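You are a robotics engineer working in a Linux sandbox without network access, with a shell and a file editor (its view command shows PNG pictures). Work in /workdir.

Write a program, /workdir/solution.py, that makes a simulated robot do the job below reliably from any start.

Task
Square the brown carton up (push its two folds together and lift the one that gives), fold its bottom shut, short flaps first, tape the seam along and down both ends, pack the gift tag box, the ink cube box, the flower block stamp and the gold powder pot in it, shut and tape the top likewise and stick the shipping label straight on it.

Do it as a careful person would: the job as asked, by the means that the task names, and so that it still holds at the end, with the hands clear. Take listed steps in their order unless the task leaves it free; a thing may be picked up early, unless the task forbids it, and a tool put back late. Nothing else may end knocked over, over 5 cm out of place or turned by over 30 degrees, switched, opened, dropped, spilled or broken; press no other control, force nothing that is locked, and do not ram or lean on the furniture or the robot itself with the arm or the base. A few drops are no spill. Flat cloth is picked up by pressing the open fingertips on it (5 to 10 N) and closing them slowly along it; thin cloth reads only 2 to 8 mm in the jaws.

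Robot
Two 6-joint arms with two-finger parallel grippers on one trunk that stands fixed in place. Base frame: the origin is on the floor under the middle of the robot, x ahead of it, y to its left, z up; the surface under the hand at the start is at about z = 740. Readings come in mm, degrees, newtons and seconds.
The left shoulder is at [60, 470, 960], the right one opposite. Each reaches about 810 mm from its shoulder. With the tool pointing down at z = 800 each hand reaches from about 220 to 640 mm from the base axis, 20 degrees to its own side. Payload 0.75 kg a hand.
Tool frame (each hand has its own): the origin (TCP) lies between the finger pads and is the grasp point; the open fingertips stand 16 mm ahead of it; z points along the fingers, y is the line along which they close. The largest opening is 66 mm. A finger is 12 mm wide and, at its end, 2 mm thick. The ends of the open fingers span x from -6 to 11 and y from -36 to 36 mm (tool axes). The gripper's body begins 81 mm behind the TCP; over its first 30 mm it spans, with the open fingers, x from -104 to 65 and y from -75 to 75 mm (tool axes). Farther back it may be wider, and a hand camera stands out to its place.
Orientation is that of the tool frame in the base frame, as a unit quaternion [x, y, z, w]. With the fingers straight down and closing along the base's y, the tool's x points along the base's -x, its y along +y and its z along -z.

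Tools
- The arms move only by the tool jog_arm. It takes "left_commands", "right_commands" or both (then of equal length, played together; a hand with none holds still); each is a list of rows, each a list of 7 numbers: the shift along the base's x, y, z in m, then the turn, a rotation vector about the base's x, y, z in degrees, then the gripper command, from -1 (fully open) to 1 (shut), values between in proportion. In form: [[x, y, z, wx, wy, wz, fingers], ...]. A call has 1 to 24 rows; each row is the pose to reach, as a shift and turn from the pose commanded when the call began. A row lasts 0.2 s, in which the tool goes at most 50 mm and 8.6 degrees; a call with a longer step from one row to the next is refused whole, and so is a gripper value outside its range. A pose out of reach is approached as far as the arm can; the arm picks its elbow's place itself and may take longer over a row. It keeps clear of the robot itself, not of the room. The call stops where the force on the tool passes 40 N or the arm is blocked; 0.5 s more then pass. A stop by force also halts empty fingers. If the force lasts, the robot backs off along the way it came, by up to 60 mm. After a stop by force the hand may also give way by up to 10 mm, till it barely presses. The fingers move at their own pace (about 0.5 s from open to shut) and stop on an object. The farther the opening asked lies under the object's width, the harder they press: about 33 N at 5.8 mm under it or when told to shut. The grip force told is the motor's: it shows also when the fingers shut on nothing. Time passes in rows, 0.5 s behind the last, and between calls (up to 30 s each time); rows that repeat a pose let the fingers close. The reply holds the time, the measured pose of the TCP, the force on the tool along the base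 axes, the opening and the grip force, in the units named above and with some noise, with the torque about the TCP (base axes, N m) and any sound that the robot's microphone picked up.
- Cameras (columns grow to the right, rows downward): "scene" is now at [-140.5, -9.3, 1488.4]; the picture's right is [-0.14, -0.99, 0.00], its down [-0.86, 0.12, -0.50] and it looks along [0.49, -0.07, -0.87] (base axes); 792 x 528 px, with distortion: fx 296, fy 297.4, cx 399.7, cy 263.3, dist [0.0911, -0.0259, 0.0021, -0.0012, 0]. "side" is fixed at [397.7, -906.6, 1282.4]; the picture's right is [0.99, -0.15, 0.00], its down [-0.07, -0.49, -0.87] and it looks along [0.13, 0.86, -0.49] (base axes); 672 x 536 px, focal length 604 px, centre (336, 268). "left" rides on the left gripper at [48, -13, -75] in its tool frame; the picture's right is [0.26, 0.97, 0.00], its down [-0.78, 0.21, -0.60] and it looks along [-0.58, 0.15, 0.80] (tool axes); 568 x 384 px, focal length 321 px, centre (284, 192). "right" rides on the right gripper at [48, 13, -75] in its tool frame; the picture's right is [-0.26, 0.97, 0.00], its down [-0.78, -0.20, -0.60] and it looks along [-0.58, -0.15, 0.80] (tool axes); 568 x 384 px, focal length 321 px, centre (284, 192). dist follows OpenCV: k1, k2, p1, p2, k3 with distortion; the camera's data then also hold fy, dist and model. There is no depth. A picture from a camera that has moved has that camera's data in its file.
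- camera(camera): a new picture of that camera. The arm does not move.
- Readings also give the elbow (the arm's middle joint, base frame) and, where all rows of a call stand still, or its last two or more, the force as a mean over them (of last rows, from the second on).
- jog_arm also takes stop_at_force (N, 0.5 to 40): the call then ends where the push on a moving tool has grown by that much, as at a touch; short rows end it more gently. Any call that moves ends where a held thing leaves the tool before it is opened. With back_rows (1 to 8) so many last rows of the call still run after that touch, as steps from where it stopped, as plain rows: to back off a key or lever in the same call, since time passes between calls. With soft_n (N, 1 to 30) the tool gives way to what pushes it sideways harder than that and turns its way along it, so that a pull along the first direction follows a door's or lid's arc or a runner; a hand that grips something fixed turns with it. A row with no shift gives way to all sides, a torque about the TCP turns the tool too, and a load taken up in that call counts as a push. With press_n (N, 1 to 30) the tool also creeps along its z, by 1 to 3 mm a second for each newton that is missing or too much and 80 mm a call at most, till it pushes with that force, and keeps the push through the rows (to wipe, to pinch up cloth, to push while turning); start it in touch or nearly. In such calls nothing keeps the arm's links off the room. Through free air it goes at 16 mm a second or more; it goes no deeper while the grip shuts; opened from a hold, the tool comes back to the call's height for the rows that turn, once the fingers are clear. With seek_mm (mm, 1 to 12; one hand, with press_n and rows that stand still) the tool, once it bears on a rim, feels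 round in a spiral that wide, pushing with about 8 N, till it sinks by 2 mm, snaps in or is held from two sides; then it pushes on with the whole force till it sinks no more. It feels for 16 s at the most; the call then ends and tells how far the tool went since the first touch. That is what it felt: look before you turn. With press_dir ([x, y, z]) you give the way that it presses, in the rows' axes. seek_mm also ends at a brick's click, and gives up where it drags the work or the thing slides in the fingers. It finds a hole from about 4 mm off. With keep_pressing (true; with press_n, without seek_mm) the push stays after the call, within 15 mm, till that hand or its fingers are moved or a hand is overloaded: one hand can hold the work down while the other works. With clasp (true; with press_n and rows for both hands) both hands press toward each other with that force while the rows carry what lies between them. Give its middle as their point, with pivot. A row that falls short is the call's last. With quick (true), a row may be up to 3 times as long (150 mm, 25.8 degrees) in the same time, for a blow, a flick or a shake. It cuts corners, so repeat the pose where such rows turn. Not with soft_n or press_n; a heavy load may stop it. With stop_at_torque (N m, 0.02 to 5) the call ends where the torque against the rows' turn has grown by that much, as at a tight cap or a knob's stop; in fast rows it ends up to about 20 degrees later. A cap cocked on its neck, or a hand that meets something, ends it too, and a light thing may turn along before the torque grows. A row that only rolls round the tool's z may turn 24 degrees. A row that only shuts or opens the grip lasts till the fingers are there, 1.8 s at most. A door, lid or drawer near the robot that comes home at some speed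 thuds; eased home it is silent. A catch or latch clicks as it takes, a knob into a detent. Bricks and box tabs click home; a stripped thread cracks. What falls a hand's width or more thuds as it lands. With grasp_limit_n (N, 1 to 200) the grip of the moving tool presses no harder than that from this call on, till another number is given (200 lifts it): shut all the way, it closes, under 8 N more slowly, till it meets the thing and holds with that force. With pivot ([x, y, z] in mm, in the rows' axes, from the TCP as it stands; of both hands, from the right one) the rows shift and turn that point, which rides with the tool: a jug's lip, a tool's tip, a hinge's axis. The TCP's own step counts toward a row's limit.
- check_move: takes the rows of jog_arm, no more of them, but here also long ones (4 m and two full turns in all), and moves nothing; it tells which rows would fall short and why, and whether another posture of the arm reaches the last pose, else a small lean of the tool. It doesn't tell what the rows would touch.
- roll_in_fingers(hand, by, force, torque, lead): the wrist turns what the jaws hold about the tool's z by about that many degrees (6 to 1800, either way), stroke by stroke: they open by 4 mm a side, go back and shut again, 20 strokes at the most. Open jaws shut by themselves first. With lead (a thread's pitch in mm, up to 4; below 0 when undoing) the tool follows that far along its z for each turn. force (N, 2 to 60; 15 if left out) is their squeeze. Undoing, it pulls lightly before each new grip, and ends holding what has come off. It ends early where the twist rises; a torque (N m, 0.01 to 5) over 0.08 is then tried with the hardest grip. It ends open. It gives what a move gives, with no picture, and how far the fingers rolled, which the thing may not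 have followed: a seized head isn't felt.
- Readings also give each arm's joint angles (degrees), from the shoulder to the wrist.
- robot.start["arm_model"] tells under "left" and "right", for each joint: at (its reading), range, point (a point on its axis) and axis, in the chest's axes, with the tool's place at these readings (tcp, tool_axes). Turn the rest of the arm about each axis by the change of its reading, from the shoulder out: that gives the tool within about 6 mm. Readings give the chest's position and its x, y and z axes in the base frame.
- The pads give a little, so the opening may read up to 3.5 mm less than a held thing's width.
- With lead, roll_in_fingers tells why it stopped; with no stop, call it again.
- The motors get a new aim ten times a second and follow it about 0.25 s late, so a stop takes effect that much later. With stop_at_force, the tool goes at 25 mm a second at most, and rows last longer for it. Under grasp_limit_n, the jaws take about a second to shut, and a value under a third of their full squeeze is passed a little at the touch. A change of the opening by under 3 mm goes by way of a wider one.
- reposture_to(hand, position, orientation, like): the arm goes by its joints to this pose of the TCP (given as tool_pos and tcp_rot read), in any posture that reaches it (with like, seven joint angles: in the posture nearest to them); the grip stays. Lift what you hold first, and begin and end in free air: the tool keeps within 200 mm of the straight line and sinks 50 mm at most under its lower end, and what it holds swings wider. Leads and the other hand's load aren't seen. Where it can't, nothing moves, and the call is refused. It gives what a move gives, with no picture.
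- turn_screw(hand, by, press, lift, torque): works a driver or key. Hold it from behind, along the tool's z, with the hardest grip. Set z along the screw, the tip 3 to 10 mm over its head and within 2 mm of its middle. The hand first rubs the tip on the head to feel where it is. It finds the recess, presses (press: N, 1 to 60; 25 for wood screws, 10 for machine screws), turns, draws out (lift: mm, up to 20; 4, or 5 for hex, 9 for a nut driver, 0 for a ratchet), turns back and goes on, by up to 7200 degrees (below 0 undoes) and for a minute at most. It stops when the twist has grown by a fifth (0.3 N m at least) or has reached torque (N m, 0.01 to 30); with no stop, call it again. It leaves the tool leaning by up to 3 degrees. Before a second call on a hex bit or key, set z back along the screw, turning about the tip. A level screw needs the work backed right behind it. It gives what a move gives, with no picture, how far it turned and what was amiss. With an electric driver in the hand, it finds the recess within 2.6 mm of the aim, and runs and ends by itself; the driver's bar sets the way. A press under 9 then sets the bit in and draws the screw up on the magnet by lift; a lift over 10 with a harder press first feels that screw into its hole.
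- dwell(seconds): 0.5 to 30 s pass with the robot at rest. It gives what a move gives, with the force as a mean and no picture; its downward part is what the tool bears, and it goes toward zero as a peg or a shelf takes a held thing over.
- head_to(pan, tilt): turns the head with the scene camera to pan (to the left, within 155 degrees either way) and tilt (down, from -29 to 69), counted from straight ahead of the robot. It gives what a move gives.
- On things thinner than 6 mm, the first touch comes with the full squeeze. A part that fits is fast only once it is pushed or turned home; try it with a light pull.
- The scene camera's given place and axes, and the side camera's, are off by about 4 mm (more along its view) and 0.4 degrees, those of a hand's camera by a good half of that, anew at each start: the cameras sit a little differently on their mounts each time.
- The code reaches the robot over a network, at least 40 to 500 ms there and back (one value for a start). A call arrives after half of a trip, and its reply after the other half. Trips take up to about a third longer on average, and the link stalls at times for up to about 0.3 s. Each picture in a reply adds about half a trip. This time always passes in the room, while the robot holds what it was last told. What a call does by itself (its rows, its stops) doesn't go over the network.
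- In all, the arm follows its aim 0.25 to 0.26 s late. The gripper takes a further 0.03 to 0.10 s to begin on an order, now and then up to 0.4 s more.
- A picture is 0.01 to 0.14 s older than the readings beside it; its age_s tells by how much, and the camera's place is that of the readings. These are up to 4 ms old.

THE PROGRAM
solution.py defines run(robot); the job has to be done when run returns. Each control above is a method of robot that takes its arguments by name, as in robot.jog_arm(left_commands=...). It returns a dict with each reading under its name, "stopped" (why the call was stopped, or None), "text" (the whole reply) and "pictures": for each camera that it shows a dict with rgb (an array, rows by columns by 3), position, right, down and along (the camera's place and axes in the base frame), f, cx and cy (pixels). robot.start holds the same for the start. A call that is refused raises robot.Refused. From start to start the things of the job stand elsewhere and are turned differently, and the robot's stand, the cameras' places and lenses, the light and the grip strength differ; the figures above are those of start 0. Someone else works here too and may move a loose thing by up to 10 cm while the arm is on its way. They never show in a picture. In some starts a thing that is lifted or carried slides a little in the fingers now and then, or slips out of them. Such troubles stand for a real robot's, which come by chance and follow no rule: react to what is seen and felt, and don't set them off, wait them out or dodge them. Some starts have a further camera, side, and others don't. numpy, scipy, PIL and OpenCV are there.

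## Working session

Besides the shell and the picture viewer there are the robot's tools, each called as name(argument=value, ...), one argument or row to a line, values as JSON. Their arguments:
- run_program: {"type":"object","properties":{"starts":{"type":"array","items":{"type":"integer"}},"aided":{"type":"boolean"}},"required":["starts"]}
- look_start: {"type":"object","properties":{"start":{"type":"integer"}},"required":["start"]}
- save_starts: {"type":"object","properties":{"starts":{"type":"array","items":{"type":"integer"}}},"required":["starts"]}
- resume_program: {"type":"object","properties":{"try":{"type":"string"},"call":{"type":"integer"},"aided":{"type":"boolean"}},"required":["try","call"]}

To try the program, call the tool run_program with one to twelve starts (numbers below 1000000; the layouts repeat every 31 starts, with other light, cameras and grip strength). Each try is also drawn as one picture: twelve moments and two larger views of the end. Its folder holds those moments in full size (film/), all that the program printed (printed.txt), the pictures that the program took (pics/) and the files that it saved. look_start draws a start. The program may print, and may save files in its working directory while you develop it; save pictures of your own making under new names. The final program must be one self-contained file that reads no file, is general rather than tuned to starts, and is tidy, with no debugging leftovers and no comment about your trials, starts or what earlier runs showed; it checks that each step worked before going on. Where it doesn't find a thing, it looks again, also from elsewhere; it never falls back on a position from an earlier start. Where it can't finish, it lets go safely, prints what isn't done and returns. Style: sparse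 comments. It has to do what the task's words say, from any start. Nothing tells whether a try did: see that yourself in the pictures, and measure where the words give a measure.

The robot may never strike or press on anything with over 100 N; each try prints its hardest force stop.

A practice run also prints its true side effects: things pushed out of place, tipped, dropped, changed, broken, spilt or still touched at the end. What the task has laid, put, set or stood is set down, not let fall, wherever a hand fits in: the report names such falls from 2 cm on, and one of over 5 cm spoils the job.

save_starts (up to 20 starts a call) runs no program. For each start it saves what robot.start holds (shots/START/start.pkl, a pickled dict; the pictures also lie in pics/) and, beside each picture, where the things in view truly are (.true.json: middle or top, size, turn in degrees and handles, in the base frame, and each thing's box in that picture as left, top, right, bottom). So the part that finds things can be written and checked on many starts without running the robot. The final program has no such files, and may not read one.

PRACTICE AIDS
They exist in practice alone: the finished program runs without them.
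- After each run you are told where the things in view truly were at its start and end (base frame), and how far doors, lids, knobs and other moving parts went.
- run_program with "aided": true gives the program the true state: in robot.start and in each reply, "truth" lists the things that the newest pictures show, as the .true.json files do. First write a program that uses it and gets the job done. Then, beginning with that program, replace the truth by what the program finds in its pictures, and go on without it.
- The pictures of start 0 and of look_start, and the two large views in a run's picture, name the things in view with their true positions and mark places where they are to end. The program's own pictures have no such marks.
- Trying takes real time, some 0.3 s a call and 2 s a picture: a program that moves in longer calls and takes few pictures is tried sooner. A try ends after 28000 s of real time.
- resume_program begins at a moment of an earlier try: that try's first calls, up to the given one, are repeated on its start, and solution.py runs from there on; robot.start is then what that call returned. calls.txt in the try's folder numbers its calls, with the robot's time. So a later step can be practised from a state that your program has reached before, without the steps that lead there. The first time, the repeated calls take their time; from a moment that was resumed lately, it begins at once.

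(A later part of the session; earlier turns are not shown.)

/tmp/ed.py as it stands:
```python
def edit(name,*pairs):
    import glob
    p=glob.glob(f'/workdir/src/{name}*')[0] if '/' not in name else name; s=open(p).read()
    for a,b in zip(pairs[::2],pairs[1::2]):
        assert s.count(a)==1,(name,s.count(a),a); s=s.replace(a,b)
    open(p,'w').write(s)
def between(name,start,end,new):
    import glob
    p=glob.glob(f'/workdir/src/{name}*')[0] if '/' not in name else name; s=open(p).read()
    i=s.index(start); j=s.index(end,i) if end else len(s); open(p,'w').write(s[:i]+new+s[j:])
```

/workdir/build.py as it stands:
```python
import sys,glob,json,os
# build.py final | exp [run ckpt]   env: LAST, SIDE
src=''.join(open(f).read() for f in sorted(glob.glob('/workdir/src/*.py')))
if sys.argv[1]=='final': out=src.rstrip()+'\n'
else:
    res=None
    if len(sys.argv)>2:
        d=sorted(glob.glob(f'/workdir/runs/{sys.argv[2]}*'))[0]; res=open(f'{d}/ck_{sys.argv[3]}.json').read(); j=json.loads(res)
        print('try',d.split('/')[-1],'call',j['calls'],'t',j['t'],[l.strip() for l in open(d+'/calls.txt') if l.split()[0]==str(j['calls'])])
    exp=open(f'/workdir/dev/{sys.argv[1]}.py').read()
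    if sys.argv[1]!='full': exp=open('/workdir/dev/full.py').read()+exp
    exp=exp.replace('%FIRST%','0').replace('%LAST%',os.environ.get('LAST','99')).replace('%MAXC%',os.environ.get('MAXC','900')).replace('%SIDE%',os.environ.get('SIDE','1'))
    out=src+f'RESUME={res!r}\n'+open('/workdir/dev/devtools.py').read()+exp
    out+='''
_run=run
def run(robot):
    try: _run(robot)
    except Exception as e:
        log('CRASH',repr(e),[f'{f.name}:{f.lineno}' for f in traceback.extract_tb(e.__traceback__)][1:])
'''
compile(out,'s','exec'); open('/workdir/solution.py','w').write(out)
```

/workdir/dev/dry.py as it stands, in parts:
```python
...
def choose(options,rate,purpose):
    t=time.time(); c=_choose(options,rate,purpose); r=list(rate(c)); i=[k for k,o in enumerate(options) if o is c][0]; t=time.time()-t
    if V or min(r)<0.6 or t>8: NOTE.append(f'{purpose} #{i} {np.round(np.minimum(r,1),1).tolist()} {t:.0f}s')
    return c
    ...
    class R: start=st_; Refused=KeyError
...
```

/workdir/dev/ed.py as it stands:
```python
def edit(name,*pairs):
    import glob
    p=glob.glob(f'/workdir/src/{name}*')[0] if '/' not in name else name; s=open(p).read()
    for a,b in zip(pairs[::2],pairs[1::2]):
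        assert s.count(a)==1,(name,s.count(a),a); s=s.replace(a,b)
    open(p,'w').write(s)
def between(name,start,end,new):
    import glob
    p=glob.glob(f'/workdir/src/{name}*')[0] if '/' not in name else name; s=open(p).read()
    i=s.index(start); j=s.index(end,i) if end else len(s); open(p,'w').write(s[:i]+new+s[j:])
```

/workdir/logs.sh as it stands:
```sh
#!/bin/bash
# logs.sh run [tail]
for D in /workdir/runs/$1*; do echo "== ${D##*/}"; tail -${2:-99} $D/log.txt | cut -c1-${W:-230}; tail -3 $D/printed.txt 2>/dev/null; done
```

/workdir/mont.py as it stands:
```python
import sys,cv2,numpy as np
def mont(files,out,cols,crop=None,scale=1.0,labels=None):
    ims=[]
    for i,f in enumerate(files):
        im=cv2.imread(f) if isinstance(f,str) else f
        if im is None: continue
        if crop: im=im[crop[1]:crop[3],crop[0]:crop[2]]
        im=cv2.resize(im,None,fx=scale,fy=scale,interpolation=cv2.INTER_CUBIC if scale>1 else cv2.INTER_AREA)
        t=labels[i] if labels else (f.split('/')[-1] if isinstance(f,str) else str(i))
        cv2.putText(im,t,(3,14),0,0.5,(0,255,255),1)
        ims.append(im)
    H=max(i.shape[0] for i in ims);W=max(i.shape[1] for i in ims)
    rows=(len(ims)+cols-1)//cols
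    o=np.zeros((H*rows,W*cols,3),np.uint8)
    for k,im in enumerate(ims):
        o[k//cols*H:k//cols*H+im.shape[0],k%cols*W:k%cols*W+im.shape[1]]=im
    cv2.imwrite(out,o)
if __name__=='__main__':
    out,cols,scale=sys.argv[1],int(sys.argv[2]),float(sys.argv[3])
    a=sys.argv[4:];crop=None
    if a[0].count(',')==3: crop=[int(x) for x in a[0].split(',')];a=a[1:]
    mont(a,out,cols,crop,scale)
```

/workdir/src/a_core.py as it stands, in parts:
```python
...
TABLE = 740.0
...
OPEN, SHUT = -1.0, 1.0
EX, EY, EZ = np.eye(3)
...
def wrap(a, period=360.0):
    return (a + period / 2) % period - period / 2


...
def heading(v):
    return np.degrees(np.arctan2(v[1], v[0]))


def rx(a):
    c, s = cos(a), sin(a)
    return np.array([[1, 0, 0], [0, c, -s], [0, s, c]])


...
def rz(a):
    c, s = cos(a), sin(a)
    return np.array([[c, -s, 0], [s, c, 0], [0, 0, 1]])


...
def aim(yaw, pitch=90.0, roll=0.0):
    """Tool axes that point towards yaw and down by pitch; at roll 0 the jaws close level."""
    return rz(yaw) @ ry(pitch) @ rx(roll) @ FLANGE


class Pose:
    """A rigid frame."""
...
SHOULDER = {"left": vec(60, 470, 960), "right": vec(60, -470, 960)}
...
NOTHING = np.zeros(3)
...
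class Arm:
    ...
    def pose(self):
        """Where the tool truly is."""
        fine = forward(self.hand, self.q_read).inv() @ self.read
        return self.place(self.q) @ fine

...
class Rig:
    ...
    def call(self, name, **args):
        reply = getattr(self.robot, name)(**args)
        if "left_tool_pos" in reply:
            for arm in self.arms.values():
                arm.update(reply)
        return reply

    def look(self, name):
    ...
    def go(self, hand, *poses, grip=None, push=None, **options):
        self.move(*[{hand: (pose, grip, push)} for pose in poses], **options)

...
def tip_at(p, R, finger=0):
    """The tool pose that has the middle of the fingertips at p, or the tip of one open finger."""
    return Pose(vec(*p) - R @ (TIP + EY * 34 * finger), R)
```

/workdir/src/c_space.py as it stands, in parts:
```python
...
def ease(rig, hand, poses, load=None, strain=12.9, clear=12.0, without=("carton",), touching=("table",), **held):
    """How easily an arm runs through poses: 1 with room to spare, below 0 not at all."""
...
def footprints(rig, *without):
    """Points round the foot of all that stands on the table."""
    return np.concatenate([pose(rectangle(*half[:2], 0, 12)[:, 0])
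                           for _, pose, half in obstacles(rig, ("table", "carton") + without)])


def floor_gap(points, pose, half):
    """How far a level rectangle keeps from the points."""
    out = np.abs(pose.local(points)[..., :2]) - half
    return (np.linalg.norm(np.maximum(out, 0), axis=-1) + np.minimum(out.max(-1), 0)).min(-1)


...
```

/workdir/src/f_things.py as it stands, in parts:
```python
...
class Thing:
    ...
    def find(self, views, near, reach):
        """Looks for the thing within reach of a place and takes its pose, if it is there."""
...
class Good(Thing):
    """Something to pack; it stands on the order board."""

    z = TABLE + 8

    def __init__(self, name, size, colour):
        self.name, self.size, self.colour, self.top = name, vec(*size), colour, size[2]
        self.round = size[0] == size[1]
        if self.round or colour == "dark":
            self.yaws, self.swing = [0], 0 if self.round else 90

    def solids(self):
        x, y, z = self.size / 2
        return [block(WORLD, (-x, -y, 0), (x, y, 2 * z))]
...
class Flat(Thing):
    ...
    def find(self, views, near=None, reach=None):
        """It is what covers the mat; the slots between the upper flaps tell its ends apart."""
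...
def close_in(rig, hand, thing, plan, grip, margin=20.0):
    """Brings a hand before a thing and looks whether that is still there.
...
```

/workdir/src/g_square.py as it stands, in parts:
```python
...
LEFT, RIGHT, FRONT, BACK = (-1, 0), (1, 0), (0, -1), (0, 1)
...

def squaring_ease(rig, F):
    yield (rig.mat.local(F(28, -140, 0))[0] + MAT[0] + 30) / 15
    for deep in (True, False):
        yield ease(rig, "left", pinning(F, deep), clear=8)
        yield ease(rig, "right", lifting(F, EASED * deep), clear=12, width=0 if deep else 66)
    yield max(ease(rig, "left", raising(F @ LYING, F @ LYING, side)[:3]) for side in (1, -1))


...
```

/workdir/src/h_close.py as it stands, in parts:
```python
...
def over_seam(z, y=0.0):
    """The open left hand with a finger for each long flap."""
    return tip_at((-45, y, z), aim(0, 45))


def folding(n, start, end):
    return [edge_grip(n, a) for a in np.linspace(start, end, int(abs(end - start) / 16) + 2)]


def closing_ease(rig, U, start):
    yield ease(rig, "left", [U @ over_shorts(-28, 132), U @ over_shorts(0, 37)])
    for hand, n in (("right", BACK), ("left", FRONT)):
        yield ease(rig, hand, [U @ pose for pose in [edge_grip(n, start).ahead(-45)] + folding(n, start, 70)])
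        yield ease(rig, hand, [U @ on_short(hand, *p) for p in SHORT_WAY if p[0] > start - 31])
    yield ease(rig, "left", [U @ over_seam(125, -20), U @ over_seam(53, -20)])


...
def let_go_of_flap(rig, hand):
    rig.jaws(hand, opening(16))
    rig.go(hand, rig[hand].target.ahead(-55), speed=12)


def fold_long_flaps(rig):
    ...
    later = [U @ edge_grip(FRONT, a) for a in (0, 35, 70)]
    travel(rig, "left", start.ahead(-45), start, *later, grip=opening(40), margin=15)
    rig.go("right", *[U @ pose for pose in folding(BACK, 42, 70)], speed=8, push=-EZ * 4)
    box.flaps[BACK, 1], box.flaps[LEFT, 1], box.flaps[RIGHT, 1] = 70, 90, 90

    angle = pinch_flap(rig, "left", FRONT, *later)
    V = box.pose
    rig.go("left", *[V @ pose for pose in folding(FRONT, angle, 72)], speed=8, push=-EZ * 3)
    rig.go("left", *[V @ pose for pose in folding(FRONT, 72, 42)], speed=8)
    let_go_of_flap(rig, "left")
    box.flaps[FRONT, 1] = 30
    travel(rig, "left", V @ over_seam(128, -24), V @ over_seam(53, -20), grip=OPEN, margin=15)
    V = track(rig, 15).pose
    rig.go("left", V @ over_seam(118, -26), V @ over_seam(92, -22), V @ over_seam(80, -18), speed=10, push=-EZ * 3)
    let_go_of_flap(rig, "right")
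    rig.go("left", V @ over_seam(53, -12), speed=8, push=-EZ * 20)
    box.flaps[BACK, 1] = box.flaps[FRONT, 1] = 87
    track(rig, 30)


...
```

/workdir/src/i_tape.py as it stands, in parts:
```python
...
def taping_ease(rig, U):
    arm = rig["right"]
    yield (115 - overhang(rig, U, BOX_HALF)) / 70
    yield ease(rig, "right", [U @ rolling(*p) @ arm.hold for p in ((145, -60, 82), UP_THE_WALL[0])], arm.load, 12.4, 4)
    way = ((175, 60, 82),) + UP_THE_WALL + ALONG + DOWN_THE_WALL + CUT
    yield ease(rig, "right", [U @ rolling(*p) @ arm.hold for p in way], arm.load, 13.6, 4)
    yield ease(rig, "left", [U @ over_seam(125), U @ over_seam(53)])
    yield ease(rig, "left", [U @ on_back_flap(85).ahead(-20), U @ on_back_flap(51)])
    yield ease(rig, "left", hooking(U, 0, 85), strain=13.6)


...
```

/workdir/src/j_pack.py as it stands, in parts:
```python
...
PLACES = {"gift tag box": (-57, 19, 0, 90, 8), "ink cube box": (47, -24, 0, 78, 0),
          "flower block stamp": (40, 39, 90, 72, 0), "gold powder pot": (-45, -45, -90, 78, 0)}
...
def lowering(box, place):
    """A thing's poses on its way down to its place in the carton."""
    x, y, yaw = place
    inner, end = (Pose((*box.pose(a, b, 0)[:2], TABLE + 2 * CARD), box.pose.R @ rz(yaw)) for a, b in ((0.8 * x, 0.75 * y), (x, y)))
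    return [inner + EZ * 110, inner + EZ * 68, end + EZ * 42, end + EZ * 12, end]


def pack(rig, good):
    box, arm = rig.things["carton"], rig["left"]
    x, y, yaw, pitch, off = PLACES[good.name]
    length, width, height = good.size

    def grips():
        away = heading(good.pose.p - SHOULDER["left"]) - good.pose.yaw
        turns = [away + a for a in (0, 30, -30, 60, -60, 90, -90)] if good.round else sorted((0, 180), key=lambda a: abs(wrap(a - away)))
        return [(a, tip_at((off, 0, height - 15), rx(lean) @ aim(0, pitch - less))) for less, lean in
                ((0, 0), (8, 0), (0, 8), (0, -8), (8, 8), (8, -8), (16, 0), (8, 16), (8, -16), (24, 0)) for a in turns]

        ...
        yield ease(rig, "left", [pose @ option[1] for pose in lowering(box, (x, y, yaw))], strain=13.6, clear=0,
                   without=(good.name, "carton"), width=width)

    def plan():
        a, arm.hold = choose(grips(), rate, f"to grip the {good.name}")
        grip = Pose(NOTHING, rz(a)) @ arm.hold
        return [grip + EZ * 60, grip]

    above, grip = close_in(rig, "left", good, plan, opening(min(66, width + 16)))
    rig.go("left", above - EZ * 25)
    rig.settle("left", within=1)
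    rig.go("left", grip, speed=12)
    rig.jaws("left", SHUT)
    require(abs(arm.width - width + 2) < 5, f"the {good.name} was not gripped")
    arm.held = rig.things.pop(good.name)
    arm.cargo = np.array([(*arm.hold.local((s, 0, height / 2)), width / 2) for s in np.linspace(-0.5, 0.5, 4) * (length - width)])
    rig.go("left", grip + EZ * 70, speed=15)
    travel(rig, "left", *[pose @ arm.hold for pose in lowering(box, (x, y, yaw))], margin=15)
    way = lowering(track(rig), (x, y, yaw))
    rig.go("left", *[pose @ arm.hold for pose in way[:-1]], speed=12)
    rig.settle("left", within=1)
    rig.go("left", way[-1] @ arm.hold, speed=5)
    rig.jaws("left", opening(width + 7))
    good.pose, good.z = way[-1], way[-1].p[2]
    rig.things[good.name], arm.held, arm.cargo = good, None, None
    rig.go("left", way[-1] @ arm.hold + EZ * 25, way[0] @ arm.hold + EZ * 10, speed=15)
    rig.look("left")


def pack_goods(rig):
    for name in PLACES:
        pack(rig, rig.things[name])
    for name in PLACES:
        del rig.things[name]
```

```bash
cd /workdir; ./logs.sh 064 40
```

```text
== 064_start1
[40 66s] still_there:1562 True [56, -1, 57] flat [490.4  75.2] y-84 a2 true ([486.0, 75.0, 742.0], -84.0) [2.0, 2.0]
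[47 84s] <genexpr>:1420 True [48, 26, 49] flat [487.7  75. ] y-90 a2 true ([483.0, 75.0, 742.0], -90.0) []
[53 95s] still_there:1562 True [76, 12, 76] flat [493.1  76. ] y-90 a2 true ([483.0, 75.0, 742.0], -90.0) [2.0, 2.0]
[66 122s] <genexpr>:1420 True [31, 14, 29] flat [486.7  72.1] y-93 a19 true ([491.0, 74.0, 742.0], -92.0) [13.6, 13.6]
[72 132s] still_there:1562 True [63, -15, 63] flat [492.8  74.8] y-92 a14 true ([491.0, 74.0, 742.0], -92.0) [13.6]
[85 197s] DONE 1 square the carton real 255
[90 214s] stand_up:1644 q0.59 n191 d2 box [508.  94.] y-88 s0 [0, 0, 0, 0] err [ 5.9  1.1 -0.6] [ 1.  0. -0.] true [0, 1, 0, 0] th92
[99 231s] stand_up:1653 q0.64 n227 d3 box [417.  41.] y-91 s0 [-3, 0, 0, -3] err [ 1.9  0.7 -0.2] [-0.  0. -1.] true [0, 1, 0, 0] th89
[99 231s] DONE 2 stand it up real 318
[103 243s] fold_flaps:1761 q0.68 n231 d0 box [417.  41.] y-91 s0 [-3, 0, 0, -3] err [ 2.   0.8 -0.2] [ 0.  0. -1.] true [0, 1, 0, 0] th89
[109 263s] fold_long_flaps:1721 q0.66 n207 d5 box [421.  43.] y-92 s0 [52, 97, -3, -3] err [ 4.4  1.3 -0.2] [ 0. -0. -1.] true [50, 99, -1, 0] th88
[118 285s] pinch_flap:1701 q0.60 n201 d7 box [421.  37.] y-92 s0 [101, 95, -3, -3] err [ 4.5  1.5 -0.2] [-0.  0.  0.] true [97, 87, -1, 0] th87
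[128 309s] pinch_flap:1701 q0.64 n230 d2 box [421.  39.] y-92 s0 [84, 81, -3, 70] err [ 4.3  3.2 -0.2] [0. 0. 1.] true [87, 89, -1, 68] th87
[137 328s] fold_long_flaps:1746 q0.71 n214 d2 box [420.  38.] y-92 s0 [93, 93, 36, 73] err [ 3.   2.5 -0.2] [0. 0. 1.] true [87, 89, 34, 70] th88
[143 338s] fold_long_flaps:1751 q0.55 n231 d27 box [447.  38.] y-94 s0 [90, 93, 57, 69] err [ 2.4  1.8 -0.2] [-0. -0.  1.] true [102, 89, 35, 85] th88
[143 338s] DONE 3 fold the bottom real 538
```

```bash
cd /workdir/dev; python3 - <<'E'
from ed import *
edit('h_','''    rig.go("left", *[V @ pose for pose in folding(FRONT, 72, 42)], speed=8)''','''    rig.call("dwell", seconds=6)
    rig.go("left", *[V @ pose for pose in folding(FRONT, 72, 42)], speed=8)''',
'''    rig.go("left", V @ over_seam(118, -26), V @ over_seam(92, -22), V @ over_seam(80, -18), speed=10, push=-EZ * 3)
    let_go_of_flap(rig, "right")
    rig.go("left", V @ over_seam(53, -12), speed=8, push=-EZ * 20)''','''    rig.go("left", V @ over_seam(118, -24))
    rig.go("left", *[V @ over_seam(*p) for p in ((98, -16), (85, -4), (70, 3))], speed=8, push=-EZ * 5)
    let_go_of_flap(rig, "right")
    rig.go("left", V @ over_seam(53), speed=8, push=-EZ * 20)''',
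'V @ over_seam(53, -20), grip=OPEN','V @ over_seam(53), grip=OPEN',
'U @ over_seam(53, -20)])','U @ over_seam(53)])')
edit('g_','''def squaring_ease(rig, F):
''','''def squaring_ease(rig, F):
    feet = footprints(rig)
    leaning = feet + np.outer(np.minimum(2 * (feet[:, 2] - TABLE), 106), F.R[:, 0])
    yield (floor_gap(leaning, F, (105, 121)) + 20) / 30
''')
E
cd ..; N=3 python3 dev/dry.py 1 3 5 6 8 12 14 19 21 26 27 30 2>&1 | sed 's/np.float64//g';  MAXC=290 LAST=7 python3 build.py full 064_start1 2
```

```text
1 mat [496. -28.] F [486.  75.] -84 [55, 444] 4s
    to square the carton #220 [0.5, 0.4, 1.0, 1.0, 0.5, 1.0, 0.8, 1.0]
    lift_fold:1591 r:tape gun -6
    lift_fold:1595 r:tape gun -2
3 mat [408.  16.] F [453.  85.] -179 [68, 578] 6s
    ease_creases:1573 r:tape gun -2
5 mat [400.  64.] F [414. 180.] -122 [55, 456] 11s
6 mat [452. 112.] F [440. 225.] -90 [53, 426] 6s
8 mat [444. 116.] F [437. 188.] -83 [53, 427] 5s
    to square the carton #25 [1.0, 1.0, 1.0, 0.7, 0.6, 1.0, 1.0, 1.0]
12 mat [396.  16.] F [353. 133.] -103 [56, 453] 7s
fake gun
14 mat [500. 116.] F [461. 254.] -74 [55, 462] 8s
19 mat [460. 116.] F [506.1 222.9] -101 [53, 423] 8s
    to square the carton #25 [1.0, 1.0, 1.0, 0.7, 0.6, 1.0, 1.0, 1.0]
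21 mat [448. 112.] F [400. 215.] -108 [53, 436] 5s
26 mat [400. -24.] F [312.5  56.9] -16 [66, 554] 3s
27 mat [512. 120.] F [447. 225.] -81 [54, 431] 5s
    to square the carton #25 [0.5, 1.0, 1.0, 0.7, 0.5, 1.0, 1.0, 1.0]
30 mat [440. 116.] F [550. 157.] 178 [65, 552] 8s
try 064_start1 call 99 t 230.8 ['99 234.0 s camera']
```

```bash
cd /workdir; sed -i 's|(105, 121)) + 20) / 30|(105, 121)) + 45) / 50|' src/g_square.py;  MAXC=290 LAST=7 python3 build.py full 064_start1 2
```

```text
try 064_start1 call 99 t 230.8 ['99 234.0 s camera']
```

resume_program(
  try="064_start1",
  call=99,
  aided=true,
)

```text
start 1: the program ran to its end; ended at 551 s after 120 calls; force stops 0; side effects: none; picture: runs/065_start1/film.png
truly, at the start (base frame, mm): brown carton middle [486.0, 75.0, 742.0], turned -84.0 degrees; gift tag box middle [414.0, 386.0, 763.0], turned 177.0 degrees; brown carton inside top [446.0, 71.0, 818.0], turned -84.0 degrees; ink cube box middle [417.0, 456.0, 761.0], turned 177.0 degrees; flower block stamp middle [410.0, 312.0, 761.0], turned 177.0 degrees; gold powder pot middle [407.0, 240.0, 768.0], turned 177.0 degrees; shipping label middle [450.0, -440.0, 815.0], turned -112.0 degrees; brown carton back bottom flap middle [417.0, -82.0, 751.0], turned to 0.0 degrees (shut 90.0, open 0.0); brown carton right bottom flap middle [424.0, -112.0, 744.0], turned to -0.0 degrees (shut 90.0, open 0.0); brown carton front bottom flap middle [402.0, 67.0, 742.0], turned to 0.0 degrees (shut 90.0, open 0.0); brown carton left bottom flap middle [403.0, 97.0, 748.0], turned to 0.0 degrees (shut 90.0, open 0.0); brown carton back wall middle [500.0, -74.0, 751.0], turned to 178.0 degrees (shut 90.0, open 0.0); brown carton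 right wall middle [503.0, -104.0, 744.0], turned to 2.0 degrees (shut 90.0, open 0.0); brown carton left wall middle [483.0, 105.0, 748.0], turned to 2.0 degrees (shut 90.0, open 0.0); brown carton back top flap middle [584.0, -66.0, 751.0], turned to 0.0 degrees (shut 90.0, open 0.0); order board middle [412.0, 348.0, 744.0], turned 177.0 degrees
truly, at the end (base frame, mm): brown carton middle [454.0, 3.0, 787.0], turned -101.0 degrees; gift tag box middle [413.0, 389.0, 763.0], turned 178.0 degrees; ink cube box middle [416.0, 459.0, 761.0], turned 178.0 degrees; flower block stamp middle [410.0, 315.0, 761.0], turned 178.0 degrees; gold powder pot middle [407.0, 264.0, 768.0], turned 173.0 degrees; shipping label middle [450.0, -440.0, 815.0], turned -112.0 degrees; brown carton left wall middle [399.0, 122.0, 787.0], turned to 89.6 degrees (shut 90.0, open 0.0); brown carton right wall middle [358.0, -88.0, 787.0], turned to 89.6 degrees (shut 90.0, open 0.0); brown carton left top flap middle [399.0, 122.0, 867.0], turned to 0.0 degrees (shut 90.0, open 0.0); brown carton right top flap middle [359.0, -88.0, 867.0], turned to -0.0 degrees (shut 90.0, open 0.0); brown carton back wall middle [303.0, 31.0, 787.0], turned to 90.4 degrees (shut 90.0, open 0.0); brown carton left bottom flap middle [392.0, 85.0, 746.0], turned to 89.8 degrees (shut 90.0, open 0.0); brown carton back top flap middle [304.0, 31.0, 871.0], turned to 0.9 degrees (shut 90.0, open 0.0); brown carton right bottom flap middle [365.0, -50.0, 746.0], turned to 89.8 degrees (shut 90.0, open 0.0); brown carton front top flap middle [454.0, 3.0, 871.0], turned to -0.5 degrees (shut 90.0, open 0.0); brown carton back bottom flap middle [341.0, 24.0, 742.0], turned to 90.1 degrees (shut 90.0,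 open 0.0)
truly, parts that move: brown carton back bottom flap turns from 90 (shut) to 0 (open) degrees: 0 at the start, -1.9 to 90.3 on the way, 90.1 at the end; brown carton right bottom flap turns from 90 (shut) to 0 (open) degrees: -0 at the start, -0.7 to 99.7 on the way, 89.8 at the end; brown carton front bottom flap turns from 90 (shut) to 0 (open) degrees: 0 at the start, -2 to 90.3 on the way, 90.2 at the end; brown carton left bottom flap turns from 90 (shut) to 0 (open) degrees: 0 at the start, -0.5 to 101.3 on the way, 89.8 at the end; brown carton back wall turns from 90 (shut) to 0 (open) degrees: 178 at the start, 45 to 178 on the way, 90.4 at the end; brown carton right wall turns from 90 (shut) to 0 (open) degrees: 2 at the start, 2 to 135 on the way, 89.6 at the end; brown carton left wall turns from 90 (shut) to 0 (open) degrees: 2 at the start, 2 to 135 on the way, 89.6 at the end; brown carton back top flap turns from 90 (shut) to 0 (open) degrees: 0 at the start, -0.7 to 0.9 on the way, 0.9 at the end
```

```bash
cd /workdir; ./logs.sh 065 40
```

```text
== 065_start1
[103 243s] fold_flaps:1766 q0.65 n231 d0 box [417.  41.] y-91 s0 [-3, 0, 0, -3] err [ 2.   0.8 -0.2] [ 0.  0. -1.] true [0, 1, 0, 0] th89
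[109 262s] fold_long_flaps:1724 q0.68 n205 d5 box [421.  44.] y-92 s0 [52, 106, -3, -3] err [ 4.4  1.3 -0.2] [ 0. -0. -0.] true [49, 98, -1, 0] th87
[118 285s] pinch_flap:1704 q0.65 n196 d9 box [421.  35.] y-92 s0 [101, 92, -3, -3] err [ 4.   1.6 -0.3] [-0. -0. -0.] true [99, 84, -1, 0] th88
[128 308s] pinch_flap:1704 q0.66 n227 d3 box [422.  33.] y-93 s0 [84, 81, -3, 70] err [ 4.8  1.  -0.7] [-0. -0. -0.] true [88, 88, -1, 68] th90
[138 334s] fold_long_flaps:1750 q0.70 n218 d2 box [421.  31.] y-93 s0 [93, 93, 36, 73] err [ 3.3 -0.1 -0.4] [-0.  0.  1.] true ['?', 88, 40, 70] th90
[145 345s] fold_long_flaps:1756 q0.59 n241 d2 box [419.  30.] y-94 s0 [93, 93, 90, 87] err [ 2.3 -0.5 -0.2] [-0.  0.  0.] true [90, 90, 90, 90] th90
[145 345s] DONE 3 fold the bottom real 411
[148 352s] close_in:1447 tape gun True [ 483.5 -266. ] -6 d1 true ([478.0, -268.0, 769.0], -7.0)
[152 363s] DONE 4 take the tape gun real 444
[157 373s] bring_to_taping:1873 q0.68 n248 d1 box [418.  29.] y-94 s0 [93, 93, 42, 51] err [ 3.3 -2.2 -0.2] [-0.  0. -0.] true [87, 87, 52, 52] th90
[161 382s] pinch_flap:1704 q0.66 n257 d1 box [418.  30.] y-94 s0 [93, 96, 45, 51] err [ 3.6 -1.3 -0.1] [-0. -0.  0.] true [87, 87, 52, 52] th90
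[166 396s] DONE 5 bring it to taping real 509
[170 405s] lay_tape:1884 q0.67 n246 d5 box [ 420. -116.] y-44 s0 [96, 96, 45, 48] err [ 2.5 -0.8 -0.1] [-0.  0.  1.] true [86, 87, 45, 50] th90
[175 412s] lay_tape:1890 q0.59 n235 d3 box [ 417. -116.] y-44 s0 [96, 99, 84, 84] err [ 0.4  0.9 -0.1] [ 0. -0.  1.] true [90, 90, 90, 90] th90
[177 422s]   text: heard: rip, rip
[178 424s]   text: heard: rip
[179 429s]   text: heard: rip, rip
[184 445s]   text: heard: rip, rip, rip, rip
[186 455s]   text: heard: rip
[188 462s]   text: heard: snap
[193 473s] lay_tape:1909 q0.59 n272 d2 box [ 419. -116.] y-45 s0 [99, 99, 78, 66] err [ 1.7 -0.4 -0.1] [-0. -0.  0.] true [90, 90, 90, 90] th90
[198 490s] clear_gun_place:1930 q0.54 n210 d11 box [490. -56.] y-52 s0 [99, 99, 78, 66] err [ 1.5  0.4 -0.1] [ 0. -0. -0.] true [90, 90, 90, 90] th90
[204 504s] DONE 6 tape the bottom real 714
[210 526s] carry:1972 q0.53 n262 d2 box [488. -56.] y-51 s0 [99, 99, 78, 66] err [-0.5  0.7 -0.3] [ 0. -0.  0.] true [90, 90, 90, '?'] th90
[219 549s] turn_over:1997 q0.64 n260 d4 box [386.  18.] y-100 s0 [0, 0, -3, 0] err [ 7.8  1.5 -0.3] [-0. -0.  0.] true [0, 0, 0, 0] th90
[219 549s] DONE 7 turn the carton over real 783
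```

```bash
cd /workdir; MAXC=520 python3 build.py full 065_start1 7; ls runs/065_start1 | grep -c .; ls runs/065_start1/v19* runs/065_start1/v20*
```

```text
try 065_start1 call 219 t 549.2 ['219 550.7 s camera']
72
runs/065_start1/v192_scene.jpg
runs/065_start1/v192_scene.pkl
runs/065_start1/v193_side.jpg
runs/065_start1/v197_scene.jpg
runs/065_start1/v197_scene.pkl
runs/065_start1/v198_side.jpg
runs/065_start1/v209_scene.jpg
runs/065_start1/v209_scene.pkl
```

resume_program(
  try="065_start1",
  call=219,
  aided=true,
)

```text
start 1: the program ran to its end; ended at 693 s after 70 calls; force stops 1, the hardest at 40 N; side effects: wc powder is still touched; picture: runs/066_start1/film.png
truly, at the start (base frame, mm): brown carton middle [486.0, 75.0, 742.0], turned -84.0 degrees; gift tag box middle [414.0, 386.0, 763.0], turned 177.0 degrees; brown carton inside top [446.0, 71.0, 818.0], turned -84.0 degrees; ink cube box middle [417.0, 456.0, 761.0], turned 177.0 degrees; flower block stamp middle [410.0, 312.0, 761.0], turned 177.0 degrees; gold powder pot middle [407.0, 240.0, 768.0], turned 177.0 degrees; shipping label middle [450.0, -440.0, 815.0], turned -112.0 degrees; brown carton back bottom flap middle [417.0, -82.0, 751.0], turned to 0.0 degrees (shut 90.0, open 0.0); brown carton right bottom flap middle [424.0, -112.0, 744.0], turned to -0.0 degrees (shut 90.0, open 0.0); brown carton front bottom flap middle [402.0, 67.0, 742.0], turned to 0.0 degrees (shut 90.0, open 0.0); brown carton left bottom flap middle [403.0, 97.0, 748.0], turned to 0.0 degrees (shut 90.0, open 0.0); brown carton back wall middle [500.0, -74.0, 751.0], turned to 178.0 degrees (shut 90.0, open 0.0); brown carton right wall middle [503.0, -104.0, 744.0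], turned to 2.0 degrees (shut 90.0, open 0.0); brown carton left wall middle [483.0, 105.0, 748.0], turned to 2.0 degrees (shut 90.0, open 0.0); brown carton back top flap middle [584.0, -66.0, 751.0], turned to 0.0 degrees (shut 90.0, open 0.0); order board middle [412.0, 348.0, 744.0], turned 177.0 degrees
truly, at the end (base frame, mm): brown carton middle [460.0, -2.0, 787.0], turned -102.0 degrees; gift tag box middle [414.0, 66.0, 762.0], turned 80.0 degrees; brown carton inside top [385.0, 14.0, 748.0], turned -102.0 degrees; ink cube box middle [353.0, -33.0, 760.0], turned 79.0 degrees; flower block stamp middle [410.0, 315.0, 761.0], turned 178.0 degrees; gold powder pot middle [422.0, 256.0, 769.0], turned 174.0 degrees; shipping label middle [450.0, -440.0, 815.0], turned -112.0 degrees; order board middle [412.0, 351.0, 744.0], turned 178.0 degrees; brown carton left top flap middle [412.0, 149.0, 851.0], turned to -54.5 degrees (shut 90.0, open 0.0); brown carton left wall middle [406.0, 118.0, 787.0], turned to 89.6 degrees (shut 90.0, open 0.0); brown carton left bottom flap middle [399.0, 81.0, 745.0], turned to 89.8 degrees (shut 90.0, open 0.0); brown carton back wall middle [309.0, 29.0, 787.0], turned to 90.4 degrees (shut 90.0, open 0.0); brown carton back bottom flap middle [346.0, 21.0, 742.0], turned to 90.0 degrees (shut 90.0, open 0.0); brown carton front bottom flap middle [422.0, 6.0, 742.0], turned to 90.1 degrees (shut 90.0, open 0.0); brown carton back top flap middle [279.0, 35.0, 856.0], turned to -52.4 degrees (shut 90.0, open 0.0); brown carton front top flap middle [488.0, -8.0, 858.0], turned to -48.7 degrees (shut 90.0, open 0.0)
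truly, parts that move: brown carton back bottom flap turns from 90 (shut) to 0 (open) degrees: 0 at the start, -1.9 to 90.3 on the way, 90 at the end; brown carton right bottom flap turns from 90 (shut) to 0 (open) degrees: -0 at the start, -0 to 99.7 on the way, 89.8 at the end; brown carton front bottom flap turns from 90 (shut) to 0 (open) degrees: 0 at the start, -2 to 90.3 on the way, 90.1 at the end; brown carton left bottom flap turns from 90 (shut) to 0 (open) degrees: 0 at the start, -0.5 to 101.3 on the way, 89.8 at the end; brown carton back wall turns from 90 (shut) to 0 (open) degrees: 178 at the start, 89.8 to 178 on the way, 90.4 at the end; brown carton right wall turns from 90 (shut) to 0 (open) degrees: 2 at the start, 2 to 90.2 on the way, 89.6 at the end; brown carton left wall turns from 90 (shut) to 0 (open) degrees: 2 at the start, 2 to 90.2 on the way, 89.6 at the end; brown carton back top flap turns from 90 (shut) to 0 (open) degrees: 0 at the start, -102.5 to 0.9 on the way, -52.4 at the end
```

```bash
cd /workdir; ./logs.sh 066 70
```

```text
== 066_start1
[225 567s] spread_flaps:2016 q0.61 n239 d2 box [386.  17.] y-100 s0 [0, 0, -3, 0] err [ 6.9 -0.1 -0.2] [0. 0. 0.] true [0, 0, 0, 0] th90
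[231 581s] spread_flaps:2016 q0.54 n266 d2 box [387.  17.] y-100 s0 [-54, -54, -3, 0] err [ 7.  -0.3 -0.2] [-0.  0.  0.] true [-54, -54, 0, 0] th90
[236 595s] spread_flaps:2021 q0.63 n366 d3 box [388.  14.] y-102 s0 [-54, -57, -54, -45] err [ 6.1  0.  -0.3] [0. 0. 0.] true [-54, -53, -52, -48] th90
[236 595s] DONE 8 spread the flaps real 528
[241 605s] close_in:1447 gift tag box True [418.3 391.2] -4 d1 true ([413.0, 389.0, 763.0], 178.0)
[251 624s] pack:2064 q0.56 n330 d1 box [388.  13.] y-101 s0 [-54, -57, -54, -45] err [ 6.1 -1.1 -0.3] [-0.  0.  1.] true [-54, '?', -52, -48] th90
[263 645s] close_in:1447 ink cube box True [420.7 461.1] -2 d2 true ([416.0, 459.0, 761.0], 178.0)
[273 666s] pack:2064 q0.52 n319 d2 box [390.  13.] y-101 s0 [-54, -57, -54, -45] err [ 5.3  0.1 -0.5] [-0.  0.  1.] true ['?', -53, -52, -48] th90
[285 688s] close_in:1447 flower block stamp True [413.7 316. ] 0 d1 true ([410.0, 315.0, 761.0], 178.0)
[287 692s]   text: stops so far: 1, the hardest at 40 N
[287 692s]   text: stopped in row 4 (left hand): the force on the tool passed its limit at 40 N (the readings are from after the stop); the commanded pose is now the measured one
[287 692s] FAILED pack the goods a move was stopped: stopped in row 4 (left hand): the force on the tool passed its limit at 40 N (the readings are from after the stop); the commanded pose is now the measured one ['pack_goods:2077
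[289 692s] box [390.  13.] y-101 s0 [-54, -57, -54, -45] err [ 5.2 -0.4 -0.3] [ 0. -0.  1.] true [-54, '?', -52, -48] th90
```

```bash
cd /workdir; ls runs/066_start1/v2[5-9]*.jpg; D=runs/066_start1; python3 mont.py v/a.png 3 1.0 $D/v28[3-9]*.jpg $D/v280*.jpg
```

```text
runs/066_start1/v250_scene.jpg
runs/066_start1/v251_side.jpg
runs/066_start1/v258_left.jpg
runs/066_start1/v262_left.jpg
runs/066_start1/v263_scene.jpg
runs/066_start1/v272_scene.jpg
runs/066_start1/v273_side.jpg
runs/066_start1/v280_left.jpg
runs/066_start1/v284_left.jpg
runs/066_start1/v285_scene.jpg
runs/066_start1/v288_side.jpg
runs/066_start1/v289_scene.jpg
```

View /workdir/v/a.png

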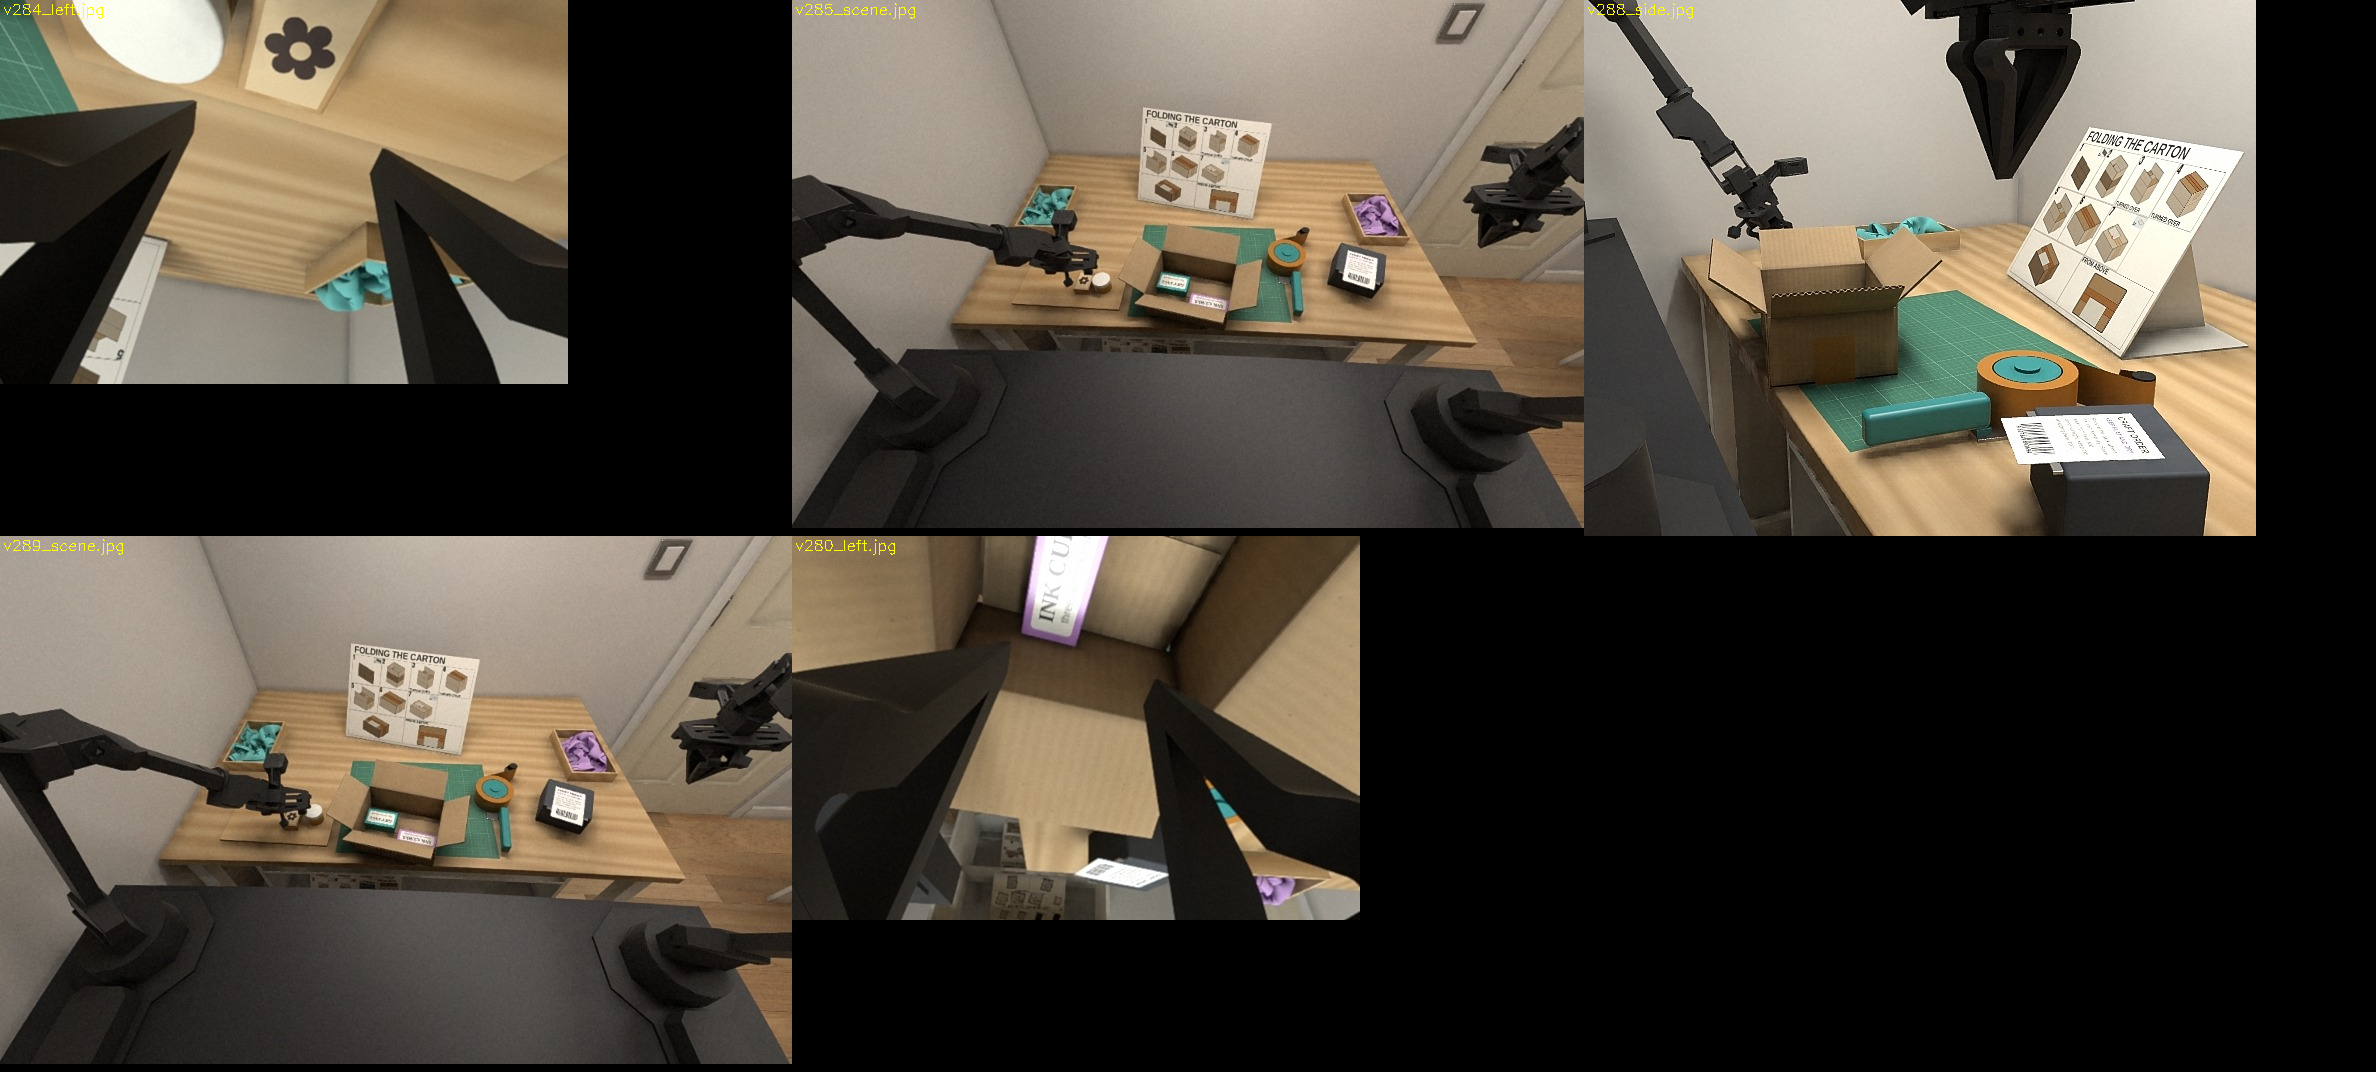

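```bash
cd /workdir/dev; python3 - <<'E'
from ed import *
between('j_','def pack(rig, good):','''    above, grip = close_in(''','''def grips(good):
    """Ways to take a thing: by how much it will be turned in the hand, and the hand's pose on it."""
    *_, pitch, off = PLACES[good.name]
    away = heading(good.pose.p - SHOULDER["left"]) - good.pose.yaw
    turns = [away + a for a in (0, 30, -30, 60, -60, 90, -90)] if good.round else sorted((0, 180), key=lambda a: abs(wrap(a - away)))
    return [(a, tip_at((off, 0, good.top - 15), rx(lean) @ aim(0, pitch - less))) for less, lean in
            ((0, 0), (8, 0), (0, 8), (0, -8), (8, 8), (8, -8), (16, 0), (8, 16), (8, -16), (24, 0)) for a in turns]


def grip_ease(rig, good, turned, hold):
    grip, width = good.pose @ Pose(NOTHING, rz(turned)) @ hold, good.size[1]
    yield ease(rig, "left", [grip + EZ * 60, grip], strain=13.6, clear=2, without=(good.name,),
               touching=("table", "board"), width=min(66, width + 16))
    yield ease(rig, "left", [pose @ hold for pose in lowering(rig.things["carton"], PLACES[good.name][:3])],
               strain=13.6, clear=0, without=(good.name, "carton"), width=width)


def pack(rig, good):
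    box, arm = rig.things["carton"], rig["left"]
    x, y, yaw = PLACES[good.name][:3]
    length, width, height = good.size

    def plan():
        a, arm.hold = choose(grips(good), lambda option: grip_ease(rig, good, *option), f"to grip the {good.name}")
        grip = Pose(NOTHING, rz(a)) @ arm.hold
        return [grip + EZ * 60, grip]

''')
between('j_','def pack_goods(rig):','''    for name in PLACES:
        del''','''def pack_goods(rig):
    """In the order of the list, except that a thing which hems another in goes before it."""
    waiting = [rig.things[name] for name in PLACES if not rig.things[name].packed]
    while waiting:
        views = [rig.look("scene")]
        for good in waiting:
            good.find(views, good.pose.p, 120)
        good = choose(waiting, lambda good: [0.4 + max(min(grip_ease(rig, good, *option)) for option in grips(good)[:28])],
                      "to grip the goods")
        pack(rig, good)
        waiting.remove(good)
''')
edit('j_','good.pose, good.z = way[-1], way[-1].p[2]','good.pose, good.z, good.packed = way[-1], way[-1].p[2], True')
edit('f_','''    z = TABLE + 8

''','''    z, packed = TABLE + 8, False

''')
E
cd ..; python3 dev/dry.py 0 2 27 2>&1 | sed 's/np.float64//g'; SIDE=1 MAXC=640 python3 build.py full
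```

```text
0 mat [500. -36.] F [510.  61.] -95 [341, 2841] 9s
2 mat [556. -32.] F [491.  62.] -102 [350, 2906] 11s
27 mat [512. 120.] F [447. 225.] -81 [365, 3109] 14s
    to square the carton #25 [0.5, 1.0, 1.0, 0.7, 0.5, 1.0, 1.0, 1.0]
```

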